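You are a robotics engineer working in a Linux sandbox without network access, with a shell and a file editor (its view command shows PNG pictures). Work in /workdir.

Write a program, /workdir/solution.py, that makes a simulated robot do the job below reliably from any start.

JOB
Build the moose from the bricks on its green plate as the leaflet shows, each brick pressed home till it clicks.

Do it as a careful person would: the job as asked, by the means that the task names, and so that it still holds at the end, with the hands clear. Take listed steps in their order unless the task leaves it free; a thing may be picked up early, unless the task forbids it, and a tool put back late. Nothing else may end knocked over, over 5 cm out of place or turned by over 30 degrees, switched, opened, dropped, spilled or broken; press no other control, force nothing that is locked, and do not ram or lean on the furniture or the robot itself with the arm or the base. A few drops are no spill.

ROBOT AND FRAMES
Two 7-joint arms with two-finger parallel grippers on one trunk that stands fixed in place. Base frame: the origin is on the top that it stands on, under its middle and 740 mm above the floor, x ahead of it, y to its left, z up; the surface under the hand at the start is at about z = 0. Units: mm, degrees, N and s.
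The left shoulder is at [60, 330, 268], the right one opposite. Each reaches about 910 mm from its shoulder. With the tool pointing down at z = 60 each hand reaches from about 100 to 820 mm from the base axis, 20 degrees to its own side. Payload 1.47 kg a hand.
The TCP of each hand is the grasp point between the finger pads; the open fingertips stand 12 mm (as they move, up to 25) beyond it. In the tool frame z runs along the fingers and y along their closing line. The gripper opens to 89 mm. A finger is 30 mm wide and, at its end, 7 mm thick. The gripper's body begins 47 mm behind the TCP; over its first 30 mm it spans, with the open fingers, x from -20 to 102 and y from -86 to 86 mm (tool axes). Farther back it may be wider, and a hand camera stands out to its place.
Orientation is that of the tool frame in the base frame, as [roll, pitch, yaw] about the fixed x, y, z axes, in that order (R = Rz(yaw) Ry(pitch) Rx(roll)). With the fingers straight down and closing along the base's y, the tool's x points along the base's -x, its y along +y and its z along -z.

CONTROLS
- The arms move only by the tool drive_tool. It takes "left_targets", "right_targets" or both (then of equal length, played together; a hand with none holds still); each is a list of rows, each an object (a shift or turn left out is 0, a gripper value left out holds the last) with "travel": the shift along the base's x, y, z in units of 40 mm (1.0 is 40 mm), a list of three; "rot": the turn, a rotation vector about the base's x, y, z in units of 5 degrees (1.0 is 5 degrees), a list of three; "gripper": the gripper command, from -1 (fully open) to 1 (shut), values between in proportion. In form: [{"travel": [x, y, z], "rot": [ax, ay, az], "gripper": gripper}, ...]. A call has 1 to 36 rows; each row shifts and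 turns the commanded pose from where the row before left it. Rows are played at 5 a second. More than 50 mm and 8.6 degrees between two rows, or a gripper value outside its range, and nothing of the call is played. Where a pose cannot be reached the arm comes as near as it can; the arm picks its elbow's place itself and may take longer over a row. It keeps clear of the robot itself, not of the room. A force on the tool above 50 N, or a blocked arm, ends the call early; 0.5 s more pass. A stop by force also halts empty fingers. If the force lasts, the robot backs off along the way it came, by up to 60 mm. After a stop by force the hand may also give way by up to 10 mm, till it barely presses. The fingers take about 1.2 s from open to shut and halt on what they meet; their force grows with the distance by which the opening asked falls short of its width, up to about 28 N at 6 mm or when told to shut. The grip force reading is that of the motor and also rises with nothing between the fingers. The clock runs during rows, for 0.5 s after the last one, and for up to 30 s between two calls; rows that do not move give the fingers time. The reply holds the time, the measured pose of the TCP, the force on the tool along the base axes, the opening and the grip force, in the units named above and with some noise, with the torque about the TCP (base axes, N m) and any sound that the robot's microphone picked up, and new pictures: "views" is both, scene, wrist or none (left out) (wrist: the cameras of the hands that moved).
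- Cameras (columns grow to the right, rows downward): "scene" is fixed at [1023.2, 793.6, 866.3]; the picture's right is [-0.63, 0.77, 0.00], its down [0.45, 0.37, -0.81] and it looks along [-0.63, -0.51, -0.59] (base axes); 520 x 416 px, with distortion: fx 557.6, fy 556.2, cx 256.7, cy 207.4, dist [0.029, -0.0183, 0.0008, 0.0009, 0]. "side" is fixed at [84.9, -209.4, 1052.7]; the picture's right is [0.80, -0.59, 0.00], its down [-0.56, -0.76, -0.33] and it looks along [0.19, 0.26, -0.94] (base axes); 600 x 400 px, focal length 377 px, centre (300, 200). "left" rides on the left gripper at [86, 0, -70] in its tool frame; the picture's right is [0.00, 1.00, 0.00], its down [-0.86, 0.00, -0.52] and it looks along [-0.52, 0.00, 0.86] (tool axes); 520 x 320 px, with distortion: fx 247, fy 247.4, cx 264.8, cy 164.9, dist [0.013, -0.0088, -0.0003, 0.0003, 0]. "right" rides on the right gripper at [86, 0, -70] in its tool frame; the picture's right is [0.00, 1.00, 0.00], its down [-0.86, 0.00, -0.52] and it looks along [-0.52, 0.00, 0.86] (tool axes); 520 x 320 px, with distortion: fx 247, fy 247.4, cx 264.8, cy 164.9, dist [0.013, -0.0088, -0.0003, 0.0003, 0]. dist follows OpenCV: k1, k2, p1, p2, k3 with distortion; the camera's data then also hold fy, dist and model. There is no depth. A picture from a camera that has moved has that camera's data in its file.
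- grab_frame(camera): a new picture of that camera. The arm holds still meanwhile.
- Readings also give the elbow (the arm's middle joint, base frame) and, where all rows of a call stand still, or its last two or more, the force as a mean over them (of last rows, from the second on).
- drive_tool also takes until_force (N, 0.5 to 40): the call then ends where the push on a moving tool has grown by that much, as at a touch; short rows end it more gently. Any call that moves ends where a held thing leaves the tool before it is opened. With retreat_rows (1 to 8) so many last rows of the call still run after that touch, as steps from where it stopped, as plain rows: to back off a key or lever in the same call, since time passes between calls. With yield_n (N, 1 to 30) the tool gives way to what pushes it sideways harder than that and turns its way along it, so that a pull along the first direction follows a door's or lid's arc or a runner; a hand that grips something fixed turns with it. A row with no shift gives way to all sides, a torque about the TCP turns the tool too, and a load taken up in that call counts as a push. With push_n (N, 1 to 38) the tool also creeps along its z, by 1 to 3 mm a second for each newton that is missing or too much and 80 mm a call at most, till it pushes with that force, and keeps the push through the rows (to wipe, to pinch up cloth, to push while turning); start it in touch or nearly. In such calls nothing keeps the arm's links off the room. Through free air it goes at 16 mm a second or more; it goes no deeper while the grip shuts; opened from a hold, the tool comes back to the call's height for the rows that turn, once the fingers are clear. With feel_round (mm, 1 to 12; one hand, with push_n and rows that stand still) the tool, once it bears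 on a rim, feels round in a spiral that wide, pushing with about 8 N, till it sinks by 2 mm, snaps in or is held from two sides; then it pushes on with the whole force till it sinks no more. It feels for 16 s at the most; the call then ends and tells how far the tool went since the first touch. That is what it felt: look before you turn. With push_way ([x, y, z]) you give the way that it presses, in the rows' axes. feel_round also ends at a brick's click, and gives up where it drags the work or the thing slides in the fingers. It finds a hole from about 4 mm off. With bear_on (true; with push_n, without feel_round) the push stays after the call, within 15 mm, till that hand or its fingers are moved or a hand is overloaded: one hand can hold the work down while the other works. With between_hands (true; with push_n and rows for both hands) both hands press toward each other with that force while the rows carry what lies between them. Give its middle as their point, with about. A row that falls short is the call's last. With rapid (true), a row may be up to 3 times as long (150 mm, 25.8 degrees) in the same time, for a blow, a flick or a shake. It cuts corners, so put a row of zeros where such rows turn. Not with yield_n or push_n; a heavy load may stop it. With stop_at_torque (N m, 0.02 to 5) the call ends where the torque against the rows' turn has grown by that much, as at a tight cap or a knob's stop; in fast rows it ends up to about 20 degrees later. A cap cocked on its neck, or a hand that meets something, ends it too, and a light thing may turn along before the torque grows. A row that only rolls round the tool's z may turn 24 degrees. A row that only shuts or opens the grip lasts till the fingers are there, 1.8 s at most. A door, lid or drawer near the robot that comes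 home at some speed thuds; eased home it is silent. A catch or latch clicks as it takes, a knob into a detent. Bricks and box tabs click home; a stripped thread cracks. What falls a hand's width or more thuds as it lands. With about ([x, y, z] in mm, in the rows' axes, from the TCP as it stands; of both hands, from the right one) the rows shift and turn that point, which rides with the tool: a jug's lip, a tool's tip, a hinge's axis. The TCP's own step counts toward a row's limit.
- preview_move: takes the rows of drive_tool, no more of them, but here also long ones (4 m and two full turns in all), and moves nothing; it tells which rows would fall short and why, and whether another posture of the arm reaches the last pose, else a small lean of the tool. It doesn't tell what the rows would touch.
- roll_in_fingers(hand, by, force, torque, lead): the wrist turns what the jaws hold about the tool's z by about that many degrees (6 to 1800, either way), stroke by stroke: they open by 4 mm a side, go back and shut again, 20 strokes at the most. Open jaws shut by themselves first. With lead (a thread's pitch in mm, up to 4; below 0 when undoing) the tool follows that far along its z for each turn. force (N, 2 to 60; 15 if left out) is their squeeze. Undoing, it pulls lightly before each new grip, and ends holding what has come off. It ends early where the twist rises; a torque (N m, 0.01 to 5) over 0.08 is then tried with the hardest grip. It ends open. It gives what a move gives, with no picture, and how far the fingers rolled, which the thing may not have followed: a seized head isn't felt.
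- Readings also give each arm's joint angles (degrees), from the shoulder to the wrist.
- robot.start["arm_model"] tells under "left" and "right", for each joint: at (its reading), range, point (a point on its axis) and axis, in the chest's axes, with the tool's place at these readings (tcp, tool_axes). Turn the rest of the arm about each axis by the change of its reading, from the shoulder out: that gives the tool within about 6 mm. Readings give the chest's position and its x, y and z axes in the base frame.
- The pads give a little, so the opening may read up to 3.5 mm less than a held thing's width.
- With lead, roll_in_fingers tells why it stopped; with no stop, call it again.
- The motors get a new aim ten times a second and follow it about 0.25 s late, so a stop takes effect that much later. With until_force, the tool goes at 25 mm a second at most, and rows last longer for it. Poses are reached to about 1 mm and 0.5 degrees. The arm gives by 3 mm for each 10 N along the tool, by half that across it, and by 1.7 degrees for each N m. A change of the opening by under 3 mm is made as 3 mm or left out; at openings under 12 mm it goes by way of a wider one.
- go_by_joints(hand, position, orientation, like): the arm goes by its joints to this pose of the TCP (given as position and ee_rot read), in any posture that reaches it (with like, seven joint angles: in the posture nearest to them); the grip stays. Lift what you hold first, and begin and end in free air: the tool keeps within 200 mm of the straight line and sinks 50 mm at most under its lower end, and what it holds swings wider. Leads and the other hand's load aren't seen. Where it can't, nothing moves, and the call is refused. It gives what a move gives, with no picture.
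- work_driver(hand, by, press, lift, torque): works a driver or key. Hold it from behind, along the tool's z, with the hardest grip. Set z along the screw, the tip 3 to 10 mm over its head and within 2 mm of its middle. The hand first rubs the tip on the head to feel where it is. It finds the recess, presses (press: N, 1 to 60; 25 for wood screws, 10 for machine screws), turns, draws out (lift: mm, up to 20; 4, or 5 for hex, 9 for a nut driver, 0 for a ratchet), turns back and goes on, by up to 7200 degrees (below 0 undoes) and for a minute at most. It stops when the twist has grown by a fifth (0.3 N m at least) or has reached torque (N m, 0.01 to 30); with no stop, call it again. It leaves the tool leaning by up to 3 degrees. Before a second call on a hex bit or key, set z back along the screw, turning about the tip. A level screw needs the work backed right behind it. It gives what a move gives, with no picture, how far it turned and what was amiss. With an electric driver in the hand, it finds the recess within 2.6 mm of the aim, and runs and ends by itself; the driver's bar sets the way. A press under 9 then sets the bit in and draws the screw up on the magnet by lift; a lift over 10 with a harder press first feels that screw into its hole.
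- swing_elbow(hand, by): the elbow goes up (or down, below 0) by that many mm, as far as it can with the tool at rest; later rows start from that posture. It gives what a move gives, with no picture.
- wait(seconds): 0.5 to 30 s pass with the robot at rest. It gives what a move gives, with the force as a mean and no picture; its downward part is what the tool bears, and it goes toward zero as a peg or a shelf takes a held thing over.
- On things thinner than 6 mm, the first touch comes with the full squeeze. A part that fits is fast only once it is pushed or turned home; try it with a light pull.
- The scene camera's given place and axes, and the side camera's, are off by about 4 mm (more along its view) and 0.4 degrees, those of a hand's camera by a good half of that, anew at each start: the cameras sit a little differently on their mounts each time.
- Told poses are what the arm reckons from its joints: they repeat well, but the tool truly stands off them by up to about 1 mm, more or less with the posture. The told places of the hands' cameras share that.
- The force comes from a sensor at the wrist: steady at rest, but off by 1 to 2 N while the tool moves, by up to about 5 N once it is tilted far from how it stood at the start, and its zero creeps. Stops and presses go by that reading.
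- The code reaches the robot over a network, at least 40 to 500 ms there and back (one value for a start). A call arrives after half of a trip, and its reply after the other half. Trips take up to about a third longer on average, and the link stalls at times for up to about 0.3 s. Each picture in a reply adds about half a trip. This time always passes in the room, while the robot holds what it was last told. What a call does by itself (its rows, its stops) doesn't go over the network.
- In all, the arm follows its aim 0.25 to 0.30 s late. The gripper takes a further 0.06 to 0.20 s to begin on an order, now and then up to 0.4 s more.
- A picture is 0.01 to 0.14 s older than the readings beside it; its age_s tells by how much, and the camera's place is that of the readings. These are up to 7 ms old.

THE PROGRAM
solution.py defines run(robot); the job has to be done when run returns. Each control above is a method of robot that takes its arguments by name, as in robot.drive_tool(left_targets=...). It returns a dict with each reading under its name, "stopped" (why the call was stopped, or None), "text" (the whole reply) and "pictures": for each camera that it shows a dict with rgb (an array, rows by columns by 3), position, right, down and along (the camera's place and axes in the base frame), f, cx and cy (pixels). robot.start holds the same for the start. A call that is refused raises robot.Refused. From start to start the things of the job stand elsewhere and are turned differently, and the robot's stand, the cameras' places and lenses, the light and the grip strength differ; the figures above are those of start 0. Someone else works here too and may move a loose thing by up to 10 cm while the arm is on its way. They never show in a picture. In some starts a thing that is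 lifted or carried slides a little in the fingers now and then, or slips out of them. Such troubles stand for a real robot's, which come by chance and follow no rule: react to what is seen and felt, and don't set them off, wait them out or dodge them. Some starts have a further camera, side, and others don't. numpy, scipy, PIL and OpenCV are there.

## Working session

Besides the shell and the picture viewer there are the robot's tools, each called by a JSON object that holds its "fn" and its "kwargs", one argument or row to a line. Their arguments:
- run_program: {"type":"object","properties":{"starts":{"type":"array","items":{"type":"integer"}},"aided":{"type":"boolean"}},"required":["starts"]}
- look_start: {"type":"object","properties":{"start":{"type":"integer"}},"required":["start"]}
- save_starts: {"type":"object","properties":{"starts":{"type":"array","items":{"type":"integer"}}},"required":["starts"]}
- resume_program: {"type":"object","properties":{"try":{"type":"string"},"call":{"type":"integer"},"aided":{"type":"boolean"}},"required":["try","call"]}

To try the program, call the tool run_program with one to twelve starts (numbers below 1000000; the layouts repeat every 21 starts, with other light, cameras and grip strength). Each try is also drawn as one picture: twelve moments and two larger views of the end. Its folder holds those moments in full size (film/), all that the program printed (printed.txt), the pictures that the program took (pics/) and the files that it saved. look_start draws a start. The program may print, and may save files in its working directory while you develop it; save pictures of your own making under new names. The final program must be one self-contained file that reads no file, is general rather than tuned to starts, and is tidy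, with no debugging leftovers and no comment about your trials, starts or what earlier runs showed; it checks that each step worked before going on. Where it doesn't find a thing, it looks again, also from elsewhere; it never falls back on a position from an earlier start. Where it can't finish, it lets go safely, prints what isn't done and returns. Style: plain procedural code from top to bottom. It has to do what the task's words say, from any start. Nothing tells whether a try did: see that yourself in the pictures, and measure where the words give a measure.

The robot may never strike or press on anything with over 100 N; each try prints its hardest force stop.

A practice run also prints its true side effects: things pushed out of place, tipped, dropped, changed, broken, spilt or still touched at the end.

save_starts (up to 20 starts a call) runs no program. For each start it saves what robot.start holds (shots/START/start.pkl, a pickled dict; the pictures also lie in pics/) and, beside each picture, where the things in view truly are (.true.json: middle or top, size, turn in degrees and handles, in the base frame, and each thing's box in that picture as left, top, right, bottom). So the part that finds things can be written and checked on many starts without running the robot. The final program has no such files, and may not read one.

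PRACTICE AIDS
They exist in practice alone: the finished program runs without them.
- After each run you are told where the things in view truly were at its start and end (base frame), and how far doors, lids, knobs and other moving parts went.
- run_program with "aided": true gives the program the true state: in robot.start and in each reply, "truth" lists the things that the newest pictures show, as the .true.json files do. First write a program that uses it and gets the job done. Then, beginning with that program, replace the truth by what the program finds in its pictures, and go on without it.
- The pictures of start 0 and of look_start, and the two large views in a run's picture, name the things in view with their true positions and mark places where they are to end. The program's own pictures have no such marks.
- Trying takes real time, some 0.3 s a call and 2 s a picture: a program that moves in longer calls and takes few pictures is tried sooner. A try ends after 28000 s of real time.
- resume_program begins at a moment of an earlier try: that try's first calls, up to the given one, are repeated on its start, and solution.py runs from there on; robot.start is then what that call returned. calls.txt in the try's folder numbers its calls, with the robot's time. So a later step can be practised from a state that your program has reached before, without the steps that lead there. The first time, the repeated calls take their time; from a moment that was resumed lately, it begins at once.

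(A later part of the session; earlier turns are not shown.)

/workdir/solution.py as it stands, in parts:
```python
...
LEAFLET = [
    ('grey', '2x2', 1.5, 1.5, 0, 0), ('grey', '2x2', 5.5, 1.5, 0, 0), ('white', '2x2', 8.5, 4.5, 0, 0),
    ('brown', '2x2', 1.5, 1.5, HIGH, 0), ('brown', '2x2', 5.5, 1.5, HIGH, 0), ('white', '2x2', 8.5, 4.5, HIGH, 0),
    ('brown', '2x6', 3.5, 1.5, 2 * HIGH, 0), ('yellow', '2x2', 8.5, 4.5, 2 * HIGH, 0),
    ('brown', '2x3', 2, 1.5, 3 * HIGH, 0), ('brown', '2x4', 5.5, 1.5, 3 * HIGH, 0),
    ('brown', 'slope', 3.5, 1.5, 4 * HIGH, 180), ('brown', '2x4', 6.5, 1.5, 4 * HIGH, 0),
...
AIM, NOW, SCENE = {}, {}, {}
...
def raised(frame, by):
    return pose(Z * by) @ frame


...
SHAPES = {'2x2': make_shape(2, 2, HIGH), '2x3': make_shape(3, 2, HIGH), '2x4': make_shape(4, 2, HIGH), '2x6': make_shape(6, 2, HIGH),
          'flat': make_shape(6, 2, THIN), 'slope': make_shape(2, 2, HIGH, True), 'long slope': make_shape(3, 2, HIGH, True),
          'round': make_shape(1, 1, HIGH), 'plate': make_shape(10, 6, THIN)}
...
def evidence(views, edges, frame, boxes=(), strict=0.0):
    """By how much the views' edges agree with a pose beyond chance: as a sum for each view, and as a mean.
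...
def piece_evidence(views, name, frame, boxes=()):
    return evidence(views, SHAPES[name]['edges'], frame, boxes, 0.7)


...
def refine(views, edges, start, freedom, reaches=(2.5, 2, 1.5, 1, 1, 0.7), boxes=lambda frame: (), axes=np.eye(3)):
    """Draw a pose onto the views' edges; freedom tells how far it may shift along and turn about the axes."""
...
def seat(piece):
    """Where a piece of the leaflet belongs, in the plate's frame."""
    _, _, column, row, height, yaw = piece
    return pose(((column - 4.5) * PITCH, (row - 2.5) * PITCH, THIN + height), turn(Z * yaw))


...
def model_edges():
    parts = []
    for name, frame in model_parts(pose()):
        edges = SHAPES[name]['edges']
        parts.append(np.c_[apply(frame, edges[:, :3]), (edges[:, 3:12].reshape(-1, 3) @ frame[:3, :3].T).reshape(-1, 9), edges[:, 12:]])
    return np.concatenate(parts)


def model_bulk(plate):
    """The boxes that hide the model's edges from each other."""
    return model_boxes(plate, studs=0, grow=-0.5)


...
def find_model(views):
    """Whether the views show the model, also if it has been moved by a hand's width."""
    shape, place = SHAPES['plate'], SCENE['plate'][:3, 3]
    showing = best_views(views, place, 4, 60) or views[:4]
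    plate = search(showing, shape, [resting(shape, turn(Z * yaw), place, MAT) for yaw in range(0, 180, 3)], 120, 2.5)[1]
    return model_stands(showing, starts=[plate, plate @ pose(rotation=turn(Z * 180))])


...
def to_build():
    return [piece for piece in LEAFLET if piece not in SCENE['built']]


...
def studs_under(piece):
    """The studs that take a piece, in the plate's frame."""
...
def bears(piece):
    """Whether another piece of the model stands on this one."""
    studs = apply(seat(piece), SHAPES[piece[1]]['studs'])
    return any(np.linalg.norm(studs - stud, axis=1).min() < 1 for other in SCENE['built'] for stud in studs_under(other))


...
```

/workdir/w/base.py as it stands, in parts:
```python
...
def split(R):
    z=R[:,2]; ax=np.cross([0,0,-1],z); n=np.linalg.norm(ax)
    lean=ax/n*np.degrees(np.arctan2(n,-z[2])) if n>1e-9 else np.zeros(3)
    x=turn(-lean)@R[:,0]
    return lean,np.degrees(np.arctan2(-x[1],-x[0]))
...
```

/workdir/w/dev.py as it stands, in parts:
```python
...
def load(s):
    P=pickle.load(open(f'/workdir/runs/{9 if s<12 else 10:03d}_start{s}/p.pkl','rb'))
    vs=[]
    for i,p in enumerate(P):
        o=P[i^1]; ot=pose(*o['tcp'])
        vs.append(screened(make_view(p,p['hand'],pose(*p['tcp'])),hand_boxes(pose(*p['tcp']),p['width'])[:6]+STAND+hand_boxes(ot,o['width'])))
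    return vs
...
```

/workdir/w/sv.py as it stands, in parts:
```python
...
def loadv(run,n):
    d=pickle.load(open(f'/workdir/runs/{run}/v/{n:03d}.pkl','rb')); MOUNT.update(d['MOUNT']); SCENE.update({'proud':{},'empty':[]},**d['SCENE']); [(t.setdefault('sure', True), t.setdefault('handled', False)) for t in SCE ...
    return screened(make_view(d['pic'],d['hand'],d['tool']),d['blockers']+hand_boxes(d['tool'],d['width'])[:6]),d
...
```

View /workdir/w/a.png

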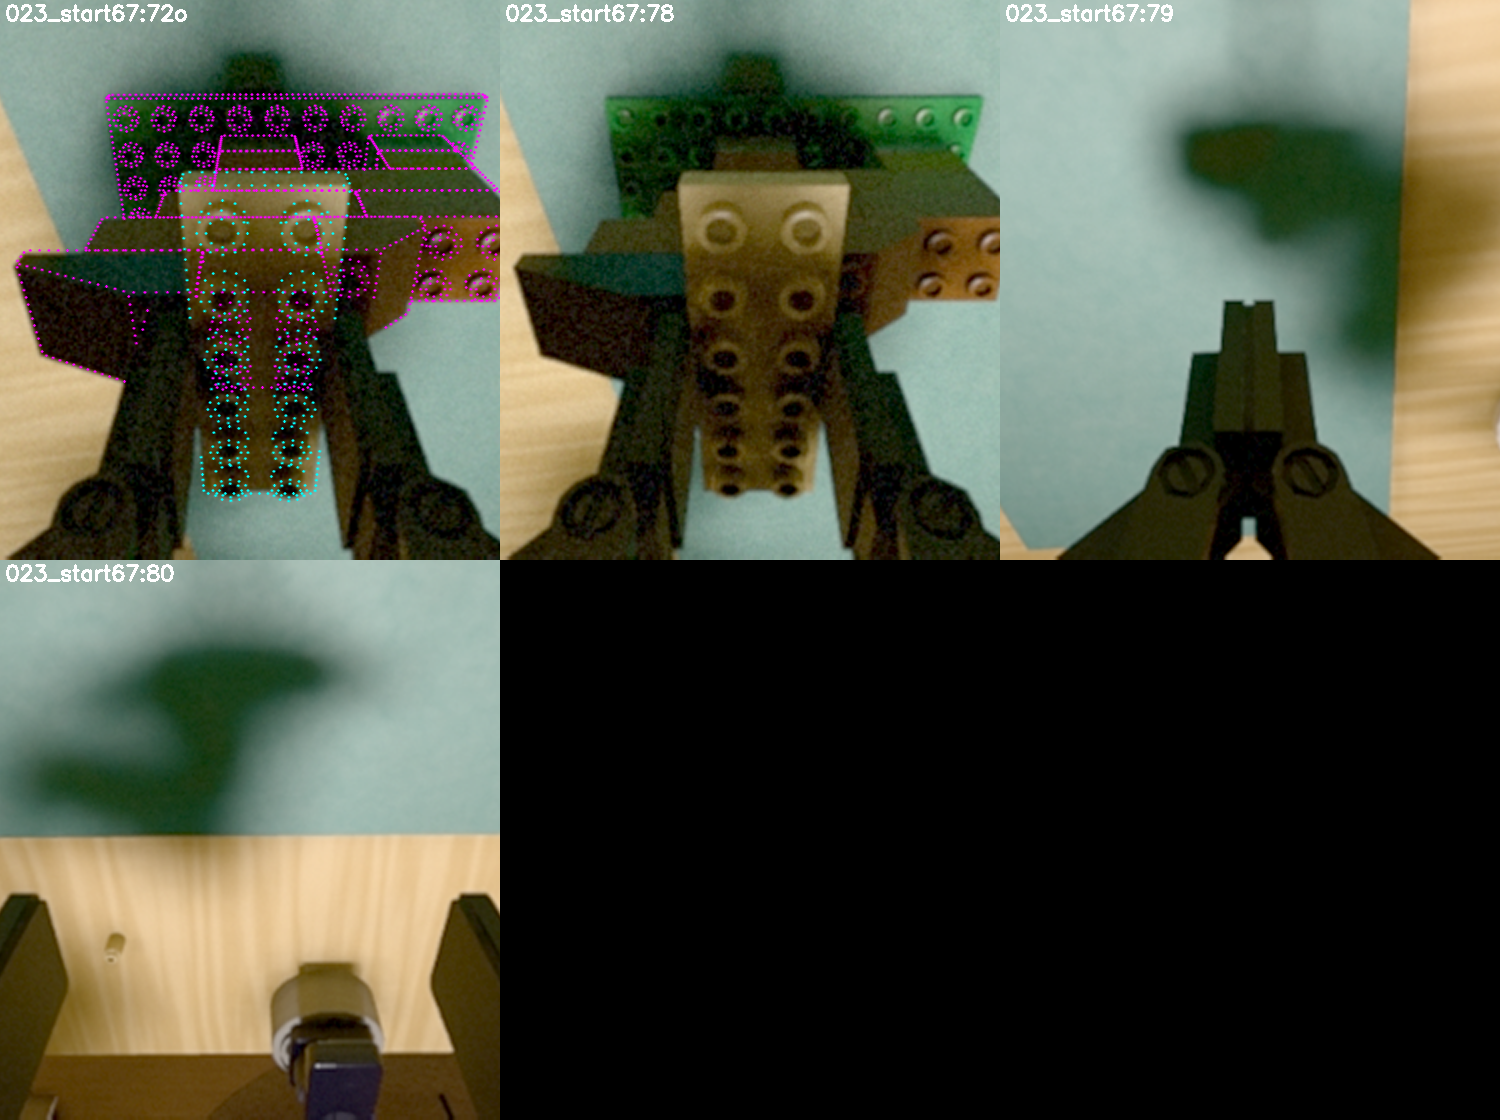

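```bash
cd /workdir/w && python3 - <<'E'
import pickle,glob,numpy as np
for n in [70,71,72,73,76,77,78,79,82,86,88,89,90]:
    d=pickle.load(open(f'../runs/023_start67/v/{n:03d}.pkl','rb'))
    print(n,d['hand'][0],d['clock'],np.round(d['tool'][:3,3],1),d['width'],[(t['name'][:5],np.round(t['centre'],1).tolist(),round(t['yaw'],1),round(t['tilt'],1)) for t in d['truth'] if 'plate' in t['name'] or t['centre'][2]>115 and 'brick' in t['name']])
E
grep -A12 "^14 beige" ../runs/020_start67/log.txt | grep -E "push|^1" | cut -c1-200
```

```text
70 r 742.7 [ 300.  -380.1  106.4] 45.6 [('green', [319.0, 70.0, 14.0], 170.0, 0), ('brown', [306.0, 88.0, 123.0], -10.0, 0), ('black', [266.0, 95.0, 123.0], 170.0, 0), ('beige', [300.0, -381.0, 14.0], 105.0, 0)]
71 r 757.6 [304.2  89.1 187. ] 31.6 [('green', [319.0, 70.0, 14.0], 170.0, 0), ('brown', [306.0, 88.0, 123.0], -10.0, 0), ('black', [266.0, 95.0, 123.0], 170.0, 0), ('beige', [305.0, 89.0, 166.0], -100.0, 0)]
72 r 769.7 [304.   88.2 160.1] 31.6 [('green', [318.0, 70.0, 14.0], 170.0, 0), ('brown', [305.0, 88.0, 123.0], -10.0, 0), ('black', [265.0, 95.0, 123.0], 170.0, 0), ('beige', [305.0, 88.0, 139.0], -100.0, 0)]
73 r 778.2 [303.9  87.7 159.8] 31.6 [('green', [318.0, 69.0, 14.0], 171.0, 0), ('brown', [305.0, 88.0, 123.0], -9.0, 0), ('black', [265.0, 94.0, 123.0], 171.0, 0), ('beige', [305.0, 88.0, 139.0], -99.0, 0)]
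76 r 809.4 [304.6  86.  160.1] 31.6 [('green', [319.0, 68.0, 14.0], 172.0, 0), ('brown', [306.0, 86.0, 123.0], -8.0, 0), ('black', [266.0, 92.0, 123.0], 172.0, 0), ('beige', [305.0, 86.0, 139.0], -98.0, 0)]
77 r 818.5 [305.6  85.7 160.1] 31.6 [('green', [321.0, 68.0, 14.0], 172.0, 0), ('brown', [307.0, 86.0, 123.0], -8.0, 0), ('black', [267.0, 91.0, 123.0], 172.0, 0), ('beige', [307.0, 86.0, 139.0], -98.0, 0)]
78 r 830.9 [305.   85.4 160.7] 31.6 [('green', [320.0, 67.0, 15.0], 173.0, 0), ('brown', [306.0, 85.0, 124.0], -7.0, 0), ('black', [266.0, 91.0, 123.0], 173.0, 0), ('beige', [306.0, 86.0, 139.0], -97.0, 0)]
79 l 854.3 [281.2  88.8 189.1] 0.0 [('green', [201.0, -614.0, 135.0], 36.0, 2), ('grey ', [224.0, -618.0, 147.0], 126.0, 4), ('grey ', [172.0, -656.0, 148.0], -54.0, 3), ('white', [235.0, -551.0, 148.0], -54.0, 2), ('brown', [173.0, -656.0, 168.0], 126.0, 4), ('brown', [225.0, -619.0, 166.0], 126.0, 4), ('white', [235.0, -551.0, 167.0], -144.0, 2), ('brown', [200.0, -638.0, 186.0], 36.0, 4), ('yello', [236.0, -552.0, 186.0], -144.0, 2), ('brown', [182.0, -653.0, 206.0], 36.0, 4), ('brown', [227.0, -620.0, 205.0], -144.0, 4), ('brown', [203.0, -639.0, 225.0], -144.0, 3), ('brown', [242.0, -611.0, 223.0], 36.0, 4), ('brown', [230.0, -621.0, 243.0], -144.0, 4), ('black', [262.0, -598.0, 242.0], 36.0, 4), ('beige', [231.0, -621.0, 259.0], 126.0, 0)]
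82 r 880.1 [319.   67.9 240.3] 31.6 [('green', [345.0, 60.0, 94.0], -150.0, 1), ('brown', [378.0, 98.0, 127.0], -60.0, 2), ('brown', [323.0, 67.0, 127.0], -60.0, 2), ('white', [305.0, 1.0, 126.0], 30.0, 1), ('brown', [350.0, 83.0, 146.0], -150.0, 2), ('yello', [305.0, 1.0, 146.0], 30.0, 1), ('brown', [370.0, 95.0, 166.0], -150.0, 2), ('brown', [322.0, 67.0, 165.0], 30.0, 2), ('brown', [349.0, 84.0, 185.0], 30.0, 2), ('brown', [307.0, 60.0, 184.0], -150.0, 2), ('brown', [320.0, 68.0, 203.0], 30.0, 3), ('black', [285.0, 48.0, 202.0], -150.0, 2), ('beige', [320.0, 68.0, 219.0], -60.0, 0)]
86 r 927.9 [318.9  66.5 239.8] 31.6 [('green', [345.0, 58.0, 94.0], -150.0, 1), ('brown', [378.0, 96.0, 126.0], -60.0, 2), ('brown', [323.0, 64.0, 126.0], -60.0, 2), ('white', [305.0, -1.0, 126.0], 30.0, 1), ('brown', [350.0, 81.0, 146.0], -150.0, 2), ('yello', [305.0, -1.0, 145.0], 30.0, 1), ('brown', [370.0, 93.0, 165.0], -150.0, 2), ('brown', [321.0, 65.0, 164.0], 30.0, 2), ('brown', [349.0, 82.0, 184.0], 30.0, 2), ('brown', [307.0, 58.0, 183.0], -150.0, 2), ('brown', [320.0, 66.0, 203.0], 30.0, 3), ('black', [285.0, 47.0, 202.0], -150.0, 2), ('beige', [320.0, 67.0, 218.0], -60.0, 0)]
88 l 959.8 [319.1  68.2 239.8] 88.7 [('green', [340.0, 65.0, 14.0], -157.0, 0), ('brown', [319.0, 72.0, 124.0], 23.0, 1), ('black', [282.0, 57.0, 124.0], -158.0, 1), ('beige', [230.0, -620.0, 259.0], -177.0, 0)]
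89 l 965.7 [319.1  68.4 240.1] 88.7 [('green', [340.0, 65.0, 14.0], -157.0, 0), ('brown', [319.0, 72.0, 124.0], 23.0, 1), ('black', [282.0, 57.0, 124.0], -158.0, 1), ('beige', [230.0, -620.0, 259.0], -177.0, 0)]
90 r 979.0 [318.7  67.7 240.6] 31.6 [('green', [340.0, 65.0, 14.0], -157.0, 0), ('brown', [319.0, 72.0, 124.0], 23.0, 1), ('black', [282.0, 57.0, 124.0], -158.0, 1), ('beige', [319.0, 68.0, 219.0], -60.0, 0)]
14 beige flat [ 300. -380. 9.] right -0.4 t 679.1 1251
14 beige flat [360. 260. 9.] left -0.4 t 750.8 1361
  push 2.7/9 2.1/13 at [ 0. -0.5] drift [0.3 0.4] [0.1 2.8]
  push 1.8/6 -0.1/8 CLICK at [0. 0.7] drift [-0.5 0.1] [-0.8 1.6]
15 beige slope [ 229. -328. 9.] None t 796.2 1437
15 beige slope [ 229. -329. 9.] None t 825.2 1477
```

```bash
cd /workdir/runs && for d in 021* 023*; do awk '/^14 beige/{p=1} /^15 beige/{p=0} p&&/push/{sub(/ at .*/,"");sub(/  push/,"");printf "%s |",$0}' $d/log.txt | cut -c1-170; echo " ${d:9}"; done; echo; for d in 023*; do echo -n "${d:9}: "; awk '/^[0-9]+ /{k=$1} /push/{n[k]++} /POP|pop/{p[k]="P"} /LOST/{p[k]=p[k]"L"} /STRUCK/{p[k]=p[k]"S"} /stopped/{p[k]=p[k]"x"} END{for(i=0;i<19;i++) printf "%d%s ",n[i],p[i]; print ""}' $d/log.txt; done
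```

```text
 63
 2.6/9 2.5/13 2.2/20 | 1.8/6 0.2/10 CLICK |
 64
 5.2/12 5.3/19 5.2/24 | 2.8/9 1.3/11 | 1.4/5 0.2/10 CLICK |
 65
 3.1/6 2.1/11 | 2.0/5 1.5/9 0.2/12 CLICK |
 66
 4.6/12 4.6/18 2.1/19 | 4.2/10 4.2/17 4.2/22 4.2/29 | 3.4/9 2.1/12 | 1.2/4 0.2/9 CLICK |
 68
 3.3/9 2.8/15 2.6/19 2.4/24 | 1.8/6 0.2/9 CLICK |
 69
 2.3/9 | 2.4/6 0.5/8 CLICK |
 70
 1.7/8 | 0.9/4 -0.2/8 CLICK |
 71
 3.5/8 3.4/14 3.3/21 3.3/24 | 4.2/11 4.1/16 4.1/22 4.1/25 | 4.3/11 4.1/19 4.1/24 | 4.2/12 4.1/18 4.1/23 | 4.1/12 4.0/19 4.0/24 | 4.3/11 4.2/18 4.2/23 4.2/24 | 4.0/11 4.0/
 73
 3.2/10 2.4/12 2.2/22 | 2.3/7 0.6/10 CLICK |
 78
 3.1/9 1.1/11 | 0.8/5 0.2/10 CLICK |
 81
 4.0/10 3.9/15 3.8/20 3.7/24 | 4.3/10 4.3/14 4.3/18 4.1/25 | 3.0/7 2.7/14 2.7/18 2.6/22 2.6/25 | 2.4/7 0.6/8 0.2/12 CLICK |
 88
 3.6/6 2.5/10 2.4/14 | 1.9/4 0.8/8 0.2/13 CLICK |
 100
 3.4/6 1.5/8 | 0.7/3 0.6/9 -0.4/12 CLICK |
 101
 2.9/7 2.4/9 2.4/15 | 2.2/4 0.4/7 0.1/12 CLICK |
 103
 3.1/6 1.8/10 | 2.2/5 0.9/9 0.3/14 CLICK |
 104
 3.3/7 1.9/9 | 1.4/2 0.7/8 0.2/14 CLICK |
 60
 5.6/11 5.7/12 5.7/15 | 3.2/7 0.9/10 | 1.2/2 0.8/8 0.2/13 CLICK |
 63
 4.1/9 2.9/11 2.8/14 | 1.2/3 0.2/8 CLICK |
 65
 3.8/7 3.5/12 3.5/14 | 3.8/6 3.8/11 3.8/16 | 3.7/9 3.7/16 3.7/16 | 4.1/11 4.1/16 4.1/16 4.0/20 | 4.0/8 4.0/16 4.0/18 4.0/19 | 4.2/10 4.1/14 4.1/21 | 4.3/11 4.3/16 4.2/23 
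 67
 3.0/7 2.4/10 2.3/16 | 1.8/6 0.4/8 CLICK |
 93
 3.1/7 2.2/11 | 1.6/3 0.4/8 -0.4/13 CLICK |
 96
 2.4/5 | 2.3/5 2.1/9 -0.4/13 CLICK |
 97
 2.8/8 2.5/11 2.5/13 2.5/14 | 2.8/4 1.4/8 0.4/13 CLICK |
 98

100: 1xL 1 2 1 1 1 1 1 1 1 1 1 1 1 2 2 3 3 4 
101: 1 1 2 1 2 1 1 1 1 1 1 2 1 1 2 3 3 2 4 
103: 1 2 2 1 2 1 2 1 1 1 1 1 1 1 2 2 3 2 3 
104: 2 1 1 1 1 1 1 1 1 1 1 1 1 1 2 3 3 2 13 
60: 1 2 1 1 1 1 1 1 1 1 1 1 1 1 2 2 3 3 5xxL 
63: 1 1 4 1 1 1 1 1 1 1 1 2 8 2 3 5 4 3 4 
65: 1 1 1 1 3 1 2 1 1 1 1 3 1 1 2 2 6 5 31P 
67: 1 1 1 1 2 1 1 1 1 1 2P 2 1 1 10PSxS 0 0 0 0 
93: 1 1 1 1 1 1 1 1 1 1 1 1 2P 1 2 3 5 11P 9 
96: 1 1 1xL 1 1 1 1 1 1 1x 1 3 1 1 2 4xL 6 3 5 
97: 1 2 1 1 1 1 1 1 1 1 1 1 1 1 2 2 3 5 4 
98: 1 1 1 1 1 1 1 1 1 1 1 3 1 1 2 2 3 2 5 
```

```bash
cd /workdir/runs && f(){ awk -v k="^$2 " -v e="^$3 " '$0~k{p=1} $0~e{p=0} p' $1/log.txt | grep -v "^  seen" | sed -E 's/ drift.*//; s/ err .*//; s/^  (push|load|model|bearing) /\1 /; s/\[ /[/g' | awk '/^load/{printf " L%s,%s,%s q%s",$2,$3,$4,$NF;next} /^model/{printf " M%s,%s q%s %s",$2,$3,$(NF-2),$NF;next} /^bearing/{printf " B%s,%s",$2,$3;next} {printf "\n%s",$0}' | tr -d '[' | cut -c1-200; echo; }; f 023_start65 18 xx; f 023_start104 18 xx; f 023_start93 17 18; f 023_start63 12 13
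```

```text
18 beige round 220. 97. 9.] None t 1003.9 2904
   no r 462 77 39 81 -6 -14 0] 0 row 5: joint 1 at its end (1 is at the shoulder); short by 50.0 mm an
  move round right 441 77 39 101 -1 -15 0] 0 351. 212. 39.] 1003.9
18 beige round 346. 215. 9.] left -1.5 t 1045.2 2981 L-0.6,-0.2,-0.1 q0.55 M0.7,-0.4 q0.35 v101
push 4.0/1.8 at 3. -0.2] L-0.2,0.1,-0.1 q0.55 M-0.1,-0.2 q0.36 v102 B1.5,-2.1
push 4.2/3.9 at 0. -0.3] L0.7,-0.1,0. q0.55 M0.1,-0.1 q0.34 v103 B0.5,-0.3
push 4.2/3.4 at 0.1 -0.4] L-0.4,0.,-0. q0.55 M-0.1,0.2 q0.34 v104 B0.5,0.
push 4.3/1.0 4.3/0.3 4.3/3.0 at -0.6 -0.1] L0.5,-0.2,0. q0.57 M0.2,-0.3 q0.34 v105 B-0.,0.7
push 3.9/1.8 at -0.8 -0.2] L-0.1,0.2,-0. q0.57 M-0.1,0. q0.34 v106 B-0.4,1.1
push 4.1/3.0 at -0.2 -0.1] L0.1,-0.2,-0. q0.57 M0.3,0.2 q0.35 v107 B0.,0.3
push 4.0/2.2 at -0.3 0.4] L-0.1,0.4,-0. q0.56 M-0.,-0.2 q0.34 v108 B-0.9,0.3
push 4.4/1.6 at -0.6 -0.8] L0.4,-0.2,0.1 q0.55 M0.1,0. q0.34 v109 B0.5,1.
push 3.9/0.3 3.7/2.9 at -1. 1.5] L-0.2,0.,-0. q0.56 M-0.2,0.1 q0.34 v110 B-1.,0.3
push 3.7/1.2 3.7/3.1 at -0.9 -0.7] L0.1,0.1,-0.1 q0.55 M0.2,-0.4 q0.34 v111 B-0.3,1.4
push 3.7/0.7 3.7/2.3 at 0.1 1. ] L0.2,-0.4,-0. q0.55 M-0.1,0.2 q0.36 v112 B-0.1,-0.6
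push 3.7/0.8 3.7/2.8 at -0. -0.6] L0.1,0.,-0. q0.55 M0.1,0.1 q0.34 v113 B0.3,0.2
push 3.6/0.7 3.6/3.1 at -0.4 0.4] L0.,0.4,-0. q0.56 M-0.,-0.2 q0.34 v114 B-0.7,0.1
   'heard: pop']
push 3.4/1.0 3.3/4.1 POP at -1.7 -0.4] M-0.1,1.1 q0.30 v115
push 0.4/1 -0.2/8 CLICK at -0.6 -1.2]
18 beige round 345. 215. 9.] left -2.3 t 1164.7 3303 L-0.3,-0.,0. q0.45 M0.4,-0.4 q0.44 v117
push 4.1/3.0 at 2.8 0. ] L0.,-0.2,-0. q0.52 M0.1,0.2 q0.41 v118 B2.5,-1.2
push 4.2/2.1 at 0.2 0.1] L-0.,0.,0. q0.53 M-0.1,-0.1 q0.43 v119 B0.2,-0.1
push 4.2/4.0 at -0.1 0.7] L0.5,0.1,0. q0.52 M0.1,-0.2 q0.43 v120 B-0.2,-0.8
push 4.4/1.9 at 0.3 -0.3] L0.1,0.,0. q0.52 M0.,0.1 q0.43 v121 B0.2,0.
push 4.0/1.5 4.0/1.7 at -0.5 0.2] L0.,-0.,0. q0.53 M-0.,0.1 q0.43 v122 B0.2,-0.2
push 3.9/2.8 at 0.1 0.2] L-0.3,0.1,-0. q0.54 M-0.2,0. q0.43 v123 B-0.2,0.2
push 4.0/0.6 4.0/3.2 at -0. 1.2] L0.4,-0.,0. q0.54 M0.3,0. q0.43 v124 B-1.1,-0.4
push 4.1/1.2 4.1/1.2 4.1/0.6 4.0/2.6 at -0.1 -1. ] L-0.2,0.2,-0. q0.53 M-0.1,-0.1 q0.44 v125 B-0.,0.9
push 4.2/0.6 4.2/2.3 at -0.9 1. ] L0.,-0.3,-0. q0.55 M-0.1,0.3 q0.42 v126 B-1.4,-0.1
push 4.2/0.6 4.2/2.5 at -0.5 -0.8] L0.1,0.6,-0. q0.53 M-0.1,-0.2 q0.43 v127 B-0.3,0.4
push 4.1/1.6 at 0.6 0.6] L0.1,-0.4,0. q0.52 M0.,0.1 q0.41 v128 B0.5,-0.5
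push 3.7/0.4 3.7/2.6 at 0. -0.9] L-0.,0.,-0. q0.55 M0.3,-0.1 q0.42 v129 B0.2,0.7
push 4.0/0.5 3.8/0.4 3.8/2.9 at -1.4 -0.4] L0.2,-0.2,-0. q0.54 M0.8,-0.4 q0.43 v130 B-0.7,1.3
push 3.9/1.3 3.9/1.5 3.9/1.3 3.0/0.6 2.5/3.4 1.2/3.9 1.1/3.8 -0.3/4.6 CLICK at -1.5 0.3] M-0.8,-0.7 q0.28 v131
push 1.4/0/0.04 0.1/4/0.08 -0.6/8/-0.03 CLICK at -0.5 0.8] M0.,0.5 q0.30 v132
push 1.5/-0/-0.00 -0.3/4/0.00 -0.7/9/-0.11 -1.1/11/0.01 -1.2/13/0.08 at -0.7 1. ]
END built 19 joints 19 clock 1314.6 real 3680 cpu 147 MB 267


18 beige round 140. 161. 0.] right -0.3 t 968.4 2931
  shut 15.6 15.6 0. 0.5 0.2] L-0.1,0.1,-0.1 q0.45 M0.3,-0.2 q0.37 v88
push 4.3/2.5 at 2.9 -0.3] L-0.4,-0.,-0.1 q0.41 M-0.1,-0.3 q0.40 v89 B1.6,1.9
push 3.9/2.2 at 0. -0.2] L0.1,-0.1,-0.1 q0.44 M0.,0.1 q0.39 v90 B-0.1,0.2
push 4.2/2.8 at -0.2 0. ] L0.2,-0.1,-0.1 q0.41 M-0.,0.3 q0.39 v91 B0.1,-0.3
push 4.0/0.9 3.9/2.8 at -0. 0.1] L0.,-0.1,-0.1 q0.45 M0.,0.1 q0.39 v92 B-0.6,-1.
push 3.7/1.0 3.7/2.7 at -1. 0.3] L0.1,0.2,-0.1 q0.51 M0.3,-0.3 q0.40 v93 B-0.9,-1.2
push 3.8/0.7 3.8/2.6 at 0.4 -0.4] L-0.3,-0.2,-0.1 q0.46 M-0.1,-0. q0.40 v94 B-0.,0.6
push 3.9/2.8 at -0.2 0.9] L0.4,0.,-0. q0.51 M0.1,0. q0.40 v95 B0.5,-0.7
push 3.7/1.0 3.7/2.4 at -0.4 -0.8] L-0.1,0.2,-0.1 q0.54 M-0.,-0.3 q0.40 v96 B-0.4,0.
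push 3.8/0.5 3.8/2.7 at -1.5 1.1] L0.,0.1,-0.1 q0.53 M0.1,-0. q0.39 v97 B-0.1,-1.5
push 3.6/2.1 3.6/2.5 2.8/1.0 2.0/3.2 1.2/3.5 -0.3/3.8 at -1. -0.3] M-0.3,0.2 q0.35 v98
push 1.4/0/0.06 0.2/5/0.08 -0.5/11/-0.00 -1.0/16/-0.19 CLICK at -0.4 0.3] M-0.1,0. q0.35 v99
push 0.9/-0/-0.02 -0.1/4/0.02 CLICK at -0.6 0.7] M0.2,-0.3 q0.34 v100
push 0.4/-0/0.00 -0.2/5/0.00 -0.6/10/-0.10 -1.0/13/-0.16 at -0.6 0.6]
END built 19 joints 19 clock 1115.5 real 3321 cpu 105 MB 266


17 beige round 161. -17. 0.] right -1.7 t 971.3 2651
  shut 15.5 19.3 0.3 -0.1 -0.1] L-0.1,0.5,-0.1 q0.54 M-4.1,-0.5 q0.28 v87
push 4.1/0.4 3.9/2.5 at 2.3 -0.7] L-0.1,-0.1,-0.2 q0.45 M-0.2,0.1 q0.25 v88 B2.6,1.5
push 4.1/1.2 4.1/1.4 4.1/2.7 at -0.6 -0.3] L0.4,0.1,-0.1 q0.49 M0.1,0.1 q0.28 v89 B-1.6,0.4
push 4.2/1.7 at -0.4 -0.1] L0.2,0.1,-0.1 q0.54 M0.,-0.2 q0.27 v90 B-0.2,-0.5
push 4.2/1.7 at -0.4 0.1] L0.3,-0.1,-0.1 q0.55 M-0.,0.1 q0.27 v91 B0.,-0.2
push 4.2/1.7 at -0.5 -0.1] L-0.,0.1,-0.1 q0.52 M0.,0.1 q0.28 v92 B-0.8,-0.4
push 4.4/0.1 4.1/1.9 at 0.8 -0.1] L0.2,-0.1,-0.1 q0.55 M0.,-0.2 q0.27 v93 B0.,0.1
push 4.2/2.8 at -0.3 0.3] L0.6,0.,-0. q0.56 M0.1,0.2 q0.26 v94 B0.1,-0.3
   'heard: pop']
push 4.0/0.9 3.8/2.4 POP at -0.3 -1.2] M0.2,0. q0.39 v95
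push 0.2/4/0.08 CLICK at -1.1 -0.8]
17 beige round 345. 126. 9.] right -1.5 t 1060.4 2864
  shut 15.5 19.0 0.4 -0.1 -0.3] L-0.4,0.4,-0. q0.52 M-0.4,0.2 q0.27 v97
push 4.4/1.8 at 3.4 0.3] L-0.3,-0.2,-0. q0.45 M0.,-0.2 q0.24 v98 B2.6,1.5
push 3.6/0.0 2.8/1.2 1.5/2.4 -0.1/3.6 CLICK at 0.1 0.6]


12 brown 2x2 93. 89. 0.] right -1.5 t 912.4 2925 L0.,0.2,-0.7 q0.29 M-0.8,1.7 q0.35 v81
push 5.1/11 5.1/12 5.1/13 at 0.8 0.1] L0.1,-0.3,-0.6 q0.28 M-0.2,0.2 q0.36 v82 B-0.1,-0.3
push 4.0/12 4.0/16 at 0. 0.2] L0.2,0.2,-0.6 q0.25 M0.2,-0.1 q0.35 v83 B0.2,-0.1
push 4.1/11 4.0/17 at 0.3 -0. ] L-0.1,-0.,-0.5 q0.22 M0.3,0.2 q0.37 v84 B-1.,0.1
push 3.9/11 3.8/17 3.8/18 at -0.8 0.1] L0.4,0.3,-0.8 q0.25 M-0.4,0.5 q0.36 v85 B0.6,-0.7
push 3.8/11 3.8/15 3.7/22 at 0.8 0.3] L0.2,0.2,-0.5 q0.26 M0.1,0. q0.35 v86 B0.6,0.8
push 3.6/12 3.6/19 3.6/20 at -0.1 0.9] L0.2,-0.5,-0.6 q0.26 M-0.,0.2 q0.34 v87 B0.2,-0.1
push 3.8/11 3.8/18 3.5/16 3.4/26 at 0.3 -0.5] L-0.,0.1,-0.7 q0.26 M0.2,0.1 q0.35 v88 B-1.9,0.3
12 brown 2x2 420. 110. 9.] right -1.3 t 1018.7 3283 L0.1,0.1,-1. q0.42 M0.,-0.4 q0.27 v90
push 3.7/9 1.9/9 0.8/14 CLICK at 0. 0.8]
```

```bash
cd /workdir/w && cat > t47.py <<'E'
import re,glob,numpy as np,sys
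R=[]
for f in sorted(sum([glob.glob('../runs/%s*/log.txt'%a) for a in sys.argv[1:]],[])):
    k=None; L=open(f).read().split('\n')
    for i,l in enumerate(L):
        m=re.match(r'(\d+) \w+ .*(left|right)',l)
        if m: k=int(m[1]); hand=m[2]; n=0; done=False
        m=re.match(r'  push (.*) at \[(.*?)\] drift \[(.*?)\]',l)
        if m and k is not None and not done:
            at=[float(x) for x in m[2].split()]; n+=1
            nxt=[x for x in L[i+1:i+3] if 'heard' not in x][0]
            ok=not nxt.startswith('  load') and 'POP' not in l; done=ok
            if k>=15 and n==1: continue
            R.append((k,hand=='left',n,*at,ok))
R=np.array(R,float)
for name,S in (('round',R[R[:,0]>=17]),('slope',R[(R[:,0]>=15)&(R[:,0]<17)]),('brick',R[R[:,0]<14])):
    print(name,len(S),S[:,5].mean().round(2))
    for ax in (3,4):
        e=[-9,-1.05,-.75,-.45,-.15,.15,.45,.75,9]
        print('  ','xy'[ax-3],' '.join('%.1f:%d/%d'%(S[m,ax].mean(),S[m,5].sum(),m.sum()) for a,b in zip(e,e[1:]) for m in [(S[:,ax]>a)&(S[:,ax]<=b)] if m.any()))
    print('   by try',' '.join('%d/%d'%(S[S[:,2]==n,5].sum(),(S[:,2]==n).sum()) for n in range(1,14)))
E
python3 t47.py 020 021 023
```

```text
round 216 0.36
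   x -1.3:9/15 -0.9:17/31 -0.6:23/50 -0.3:19/52 -0.0:10/48 0.3:0/12 0.6:0/6 0.9:0/2
   y -1.3:3/4 -0.9:9/16 -0.6:6/14 -0.3:15/44 -0.0:25/70 0.3:14/43 0.6:5/13 1.1:1/12
   by try 0/0 36/78 17/42 4/25 8/21 3/13 2/10 2/8 2/6 2/4 0/2 0/2 0/2
slope 131 0.53
   x -1.1:5/5 -0.9:9/10 -0.6:13/19 -0.3:23/36 0.0:16/34 0.3:2/19 0.5:1/4 1.0:0/4
   y -1.1:1/2 -0.9:1/2 -0.5:5/11 -0.3:11/27 -0.0:29/53 0.3:18/28 0.6:3/6 0.8:1/2
   by try 0/0 44/70 10/26 5/16 6/11 3/5 1/2 0/1 0/0 0/0 0/0 0/0 0/0
brick 604 0.8
   x -1.2:1/1 -0.9:1/2 -0.5:30/32 -0.3:93/103 0.0:188/205 0.3:103/131 0.6:53/82 1.1:15/48
   y -1.3:1/3 -0.8:6/13 -0.6:26/35 -0.3:90/118 0.0:187/219 0.3:136/154 0.6:31/42 0.9:7/20
   by try 438/493 36/55 8/19 1/10 0/9 0/9 1/9 0/0 0/0 0/0 0/0 0/0 0/0
```

```bash
cd /workdir/w && cat >> t47.py <<'E'
from scipy.optimize import minimize
for name,S in (('round',R[R[:,0]>=17]),('slope',R[(R[:,0]>=15)&(R[:,0]<17)]),('brick',R[R[:,0]<14])):
  for tag,T in (('all',S),('early',S[S[:,2]<=(3 if name!='brick' else 1)]),('left',S[S[:,1]==1]),('right',S[S[:,1]==0])):
    def nll(p):
        P=(1/(1+np.exp((np.hypot(T[:,3]-p[0],T[:,4]-p[1])-p[2])/.3))).clip(.01,.99); return -np.where(T[:,5]>0,np.log(P),np.log(1-P)).sum()+(p[0]**2+p[1]**2)
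    print(name,tag,len(T),minimize(nll,[-.5,0,.8],method='Nelder-Mead').x.round(2),T[:,3:5].mean(0).round(2))
E
python3 t47.py 020 021 023 | tail -12
```

```text
round all 216 [-1.19 -0.51  0.81] [-0.4  -0.03]
round early 120 [-1.23 -0.43  0.93] [-0.37 -0.04]
round left 115 [-1.07 -0.32  0.66] [-0.42 -0.04]
round right 101 [-1.27 -0.66  0.95] [-0.37 -0.03]
slope all 131 [-1.14  0.02  1.05] [-0.19 -0.05]
slope early 96 [-0.78 -0.    0.77] [-0.2  -0.03]
slope left 92 [-1.   -0.18  0.88] [-0.19 -0.08]
slope right 39 [-0.86  0.6   1.11] [-0.19  0.03]
brick all 604 [-0.22  0.09  1.07] [0.15 0.03]
brick early 493 [-0.34  0.13  1.36] [0.12 0.03]
brick left 245 [-0.36 -0.09  1.5 ] [0.1  0.04]
brick right 359 [-0.2   0.12  0.92] [0.18 0.02]
```

```bash
cd /workdir/w && cat > t48.py <<'E'
from sv import *
import solution as S, glob
S.note=lambda *a: None
def tot(vs): return evidence(vs,model_edges(),SCENE['plate'],model_bulk(SCENE['plate']))[0]
for a in sys.argv[1:]:
    run,k=a.split(':'); k=int(k); vs=[loadv(run,j)[0] for j in (k,k+1,k+2)]
    if run=='023_start67': SCENE['built']=LEAFLET[:14]
    find_model(vs); B=list(SCENE['built']); out=[]
    for p in [q for q in B if not bears(q)]+[q for q in to_build() if len(studs_under(q))][:2]:
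        SCENE['built']=[q for q in B if q!=p]; t0=tot(vs); bulk=model_bulk(SCENE['plate'])
        f=refine(vs,SHAPES[p[1]]['edges'],SCENE['plate']@raised(seat(p),1),[1,1,3,1,1,2],boxes=lambda _:bulk); m=piece_evidence(vs,p[1],f,bulk)[1]
        SCENE['built'].append(p); out.append(('+' if p in B else '-')+'%d: %.0f %.2f'%(LEAFLET.index(p),tot(vs)-t0,m))
    print(a,out)
E
python3 t48.py 020_start57:51 020_start57:61 020_start58:58 020_start67:69 020_start67:104 020_start74:73 021_start63:40 021_start73:95 021_start78:54 023_start67:95 023_start67:126
```

```text
020_start57:51 ['+0: 45 0.25', '+1: 56 0.30', '+2: 68 0.40', '-3: -45 -0.18', '-4: -37 -0.08']
020_start57:61 ['+1: 54 0.28', '+2: 68 0.40', '+3: -2 -0.13', '-4: -37 -0.10', '-5: -34 -0.07']
020_start58:58 ['+3: 79 0.30', '+4: 62 0.23', '+5: 40 0.40', '-6: -135 -0.22', '-7: -24 -0.05']
020_start67:69 ['+7: 22 0.01', '+10: 25 -0.12', '+12: 12 -0.12', '+13: 31 -0.05', '-14: -38 -0.28']
020_start67:104 ['+7: 38 0.31', '+10: 20 0.02', '+13: 43 0.10', '+15: 18 0.40', '-16: -29 -0.24', '-17: -4 -0.08']
020_start74:73 ['+3: 86 0.38', '+4: 72 0.38', '+5: 51 0.19', '-6: -157 -0.19', '-7: -34 -0.15']
021_start63:40 ['+0: 56 0.36', '-1: -33 -0.26', '-2: -31 -0.11']
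021_start73:95 ['+7: 40 0.22', '+10: 12 -0.09', '+12: 30 0.04', '+13: 42 0.09', '-14: -63 -0.24']
021_start78:54 ['+0: 66 0.36', '+1: 60 0.34', '+2: 68 0.39', '-3: -45 -0.10', '-4: -35 -0.13']
023_start67:95 ['+7: 34 0.39', '+10: 22 0.00', '+12: 32 0.14', '+13: 48 0.12', '-14: -87 -0.27']
023_start67:126 ['+7: 29 0.34', '+10: 23 -0.07', '+12: 35 0.07', '+13: 46 0.07', '-14: -82 -0.26']
```

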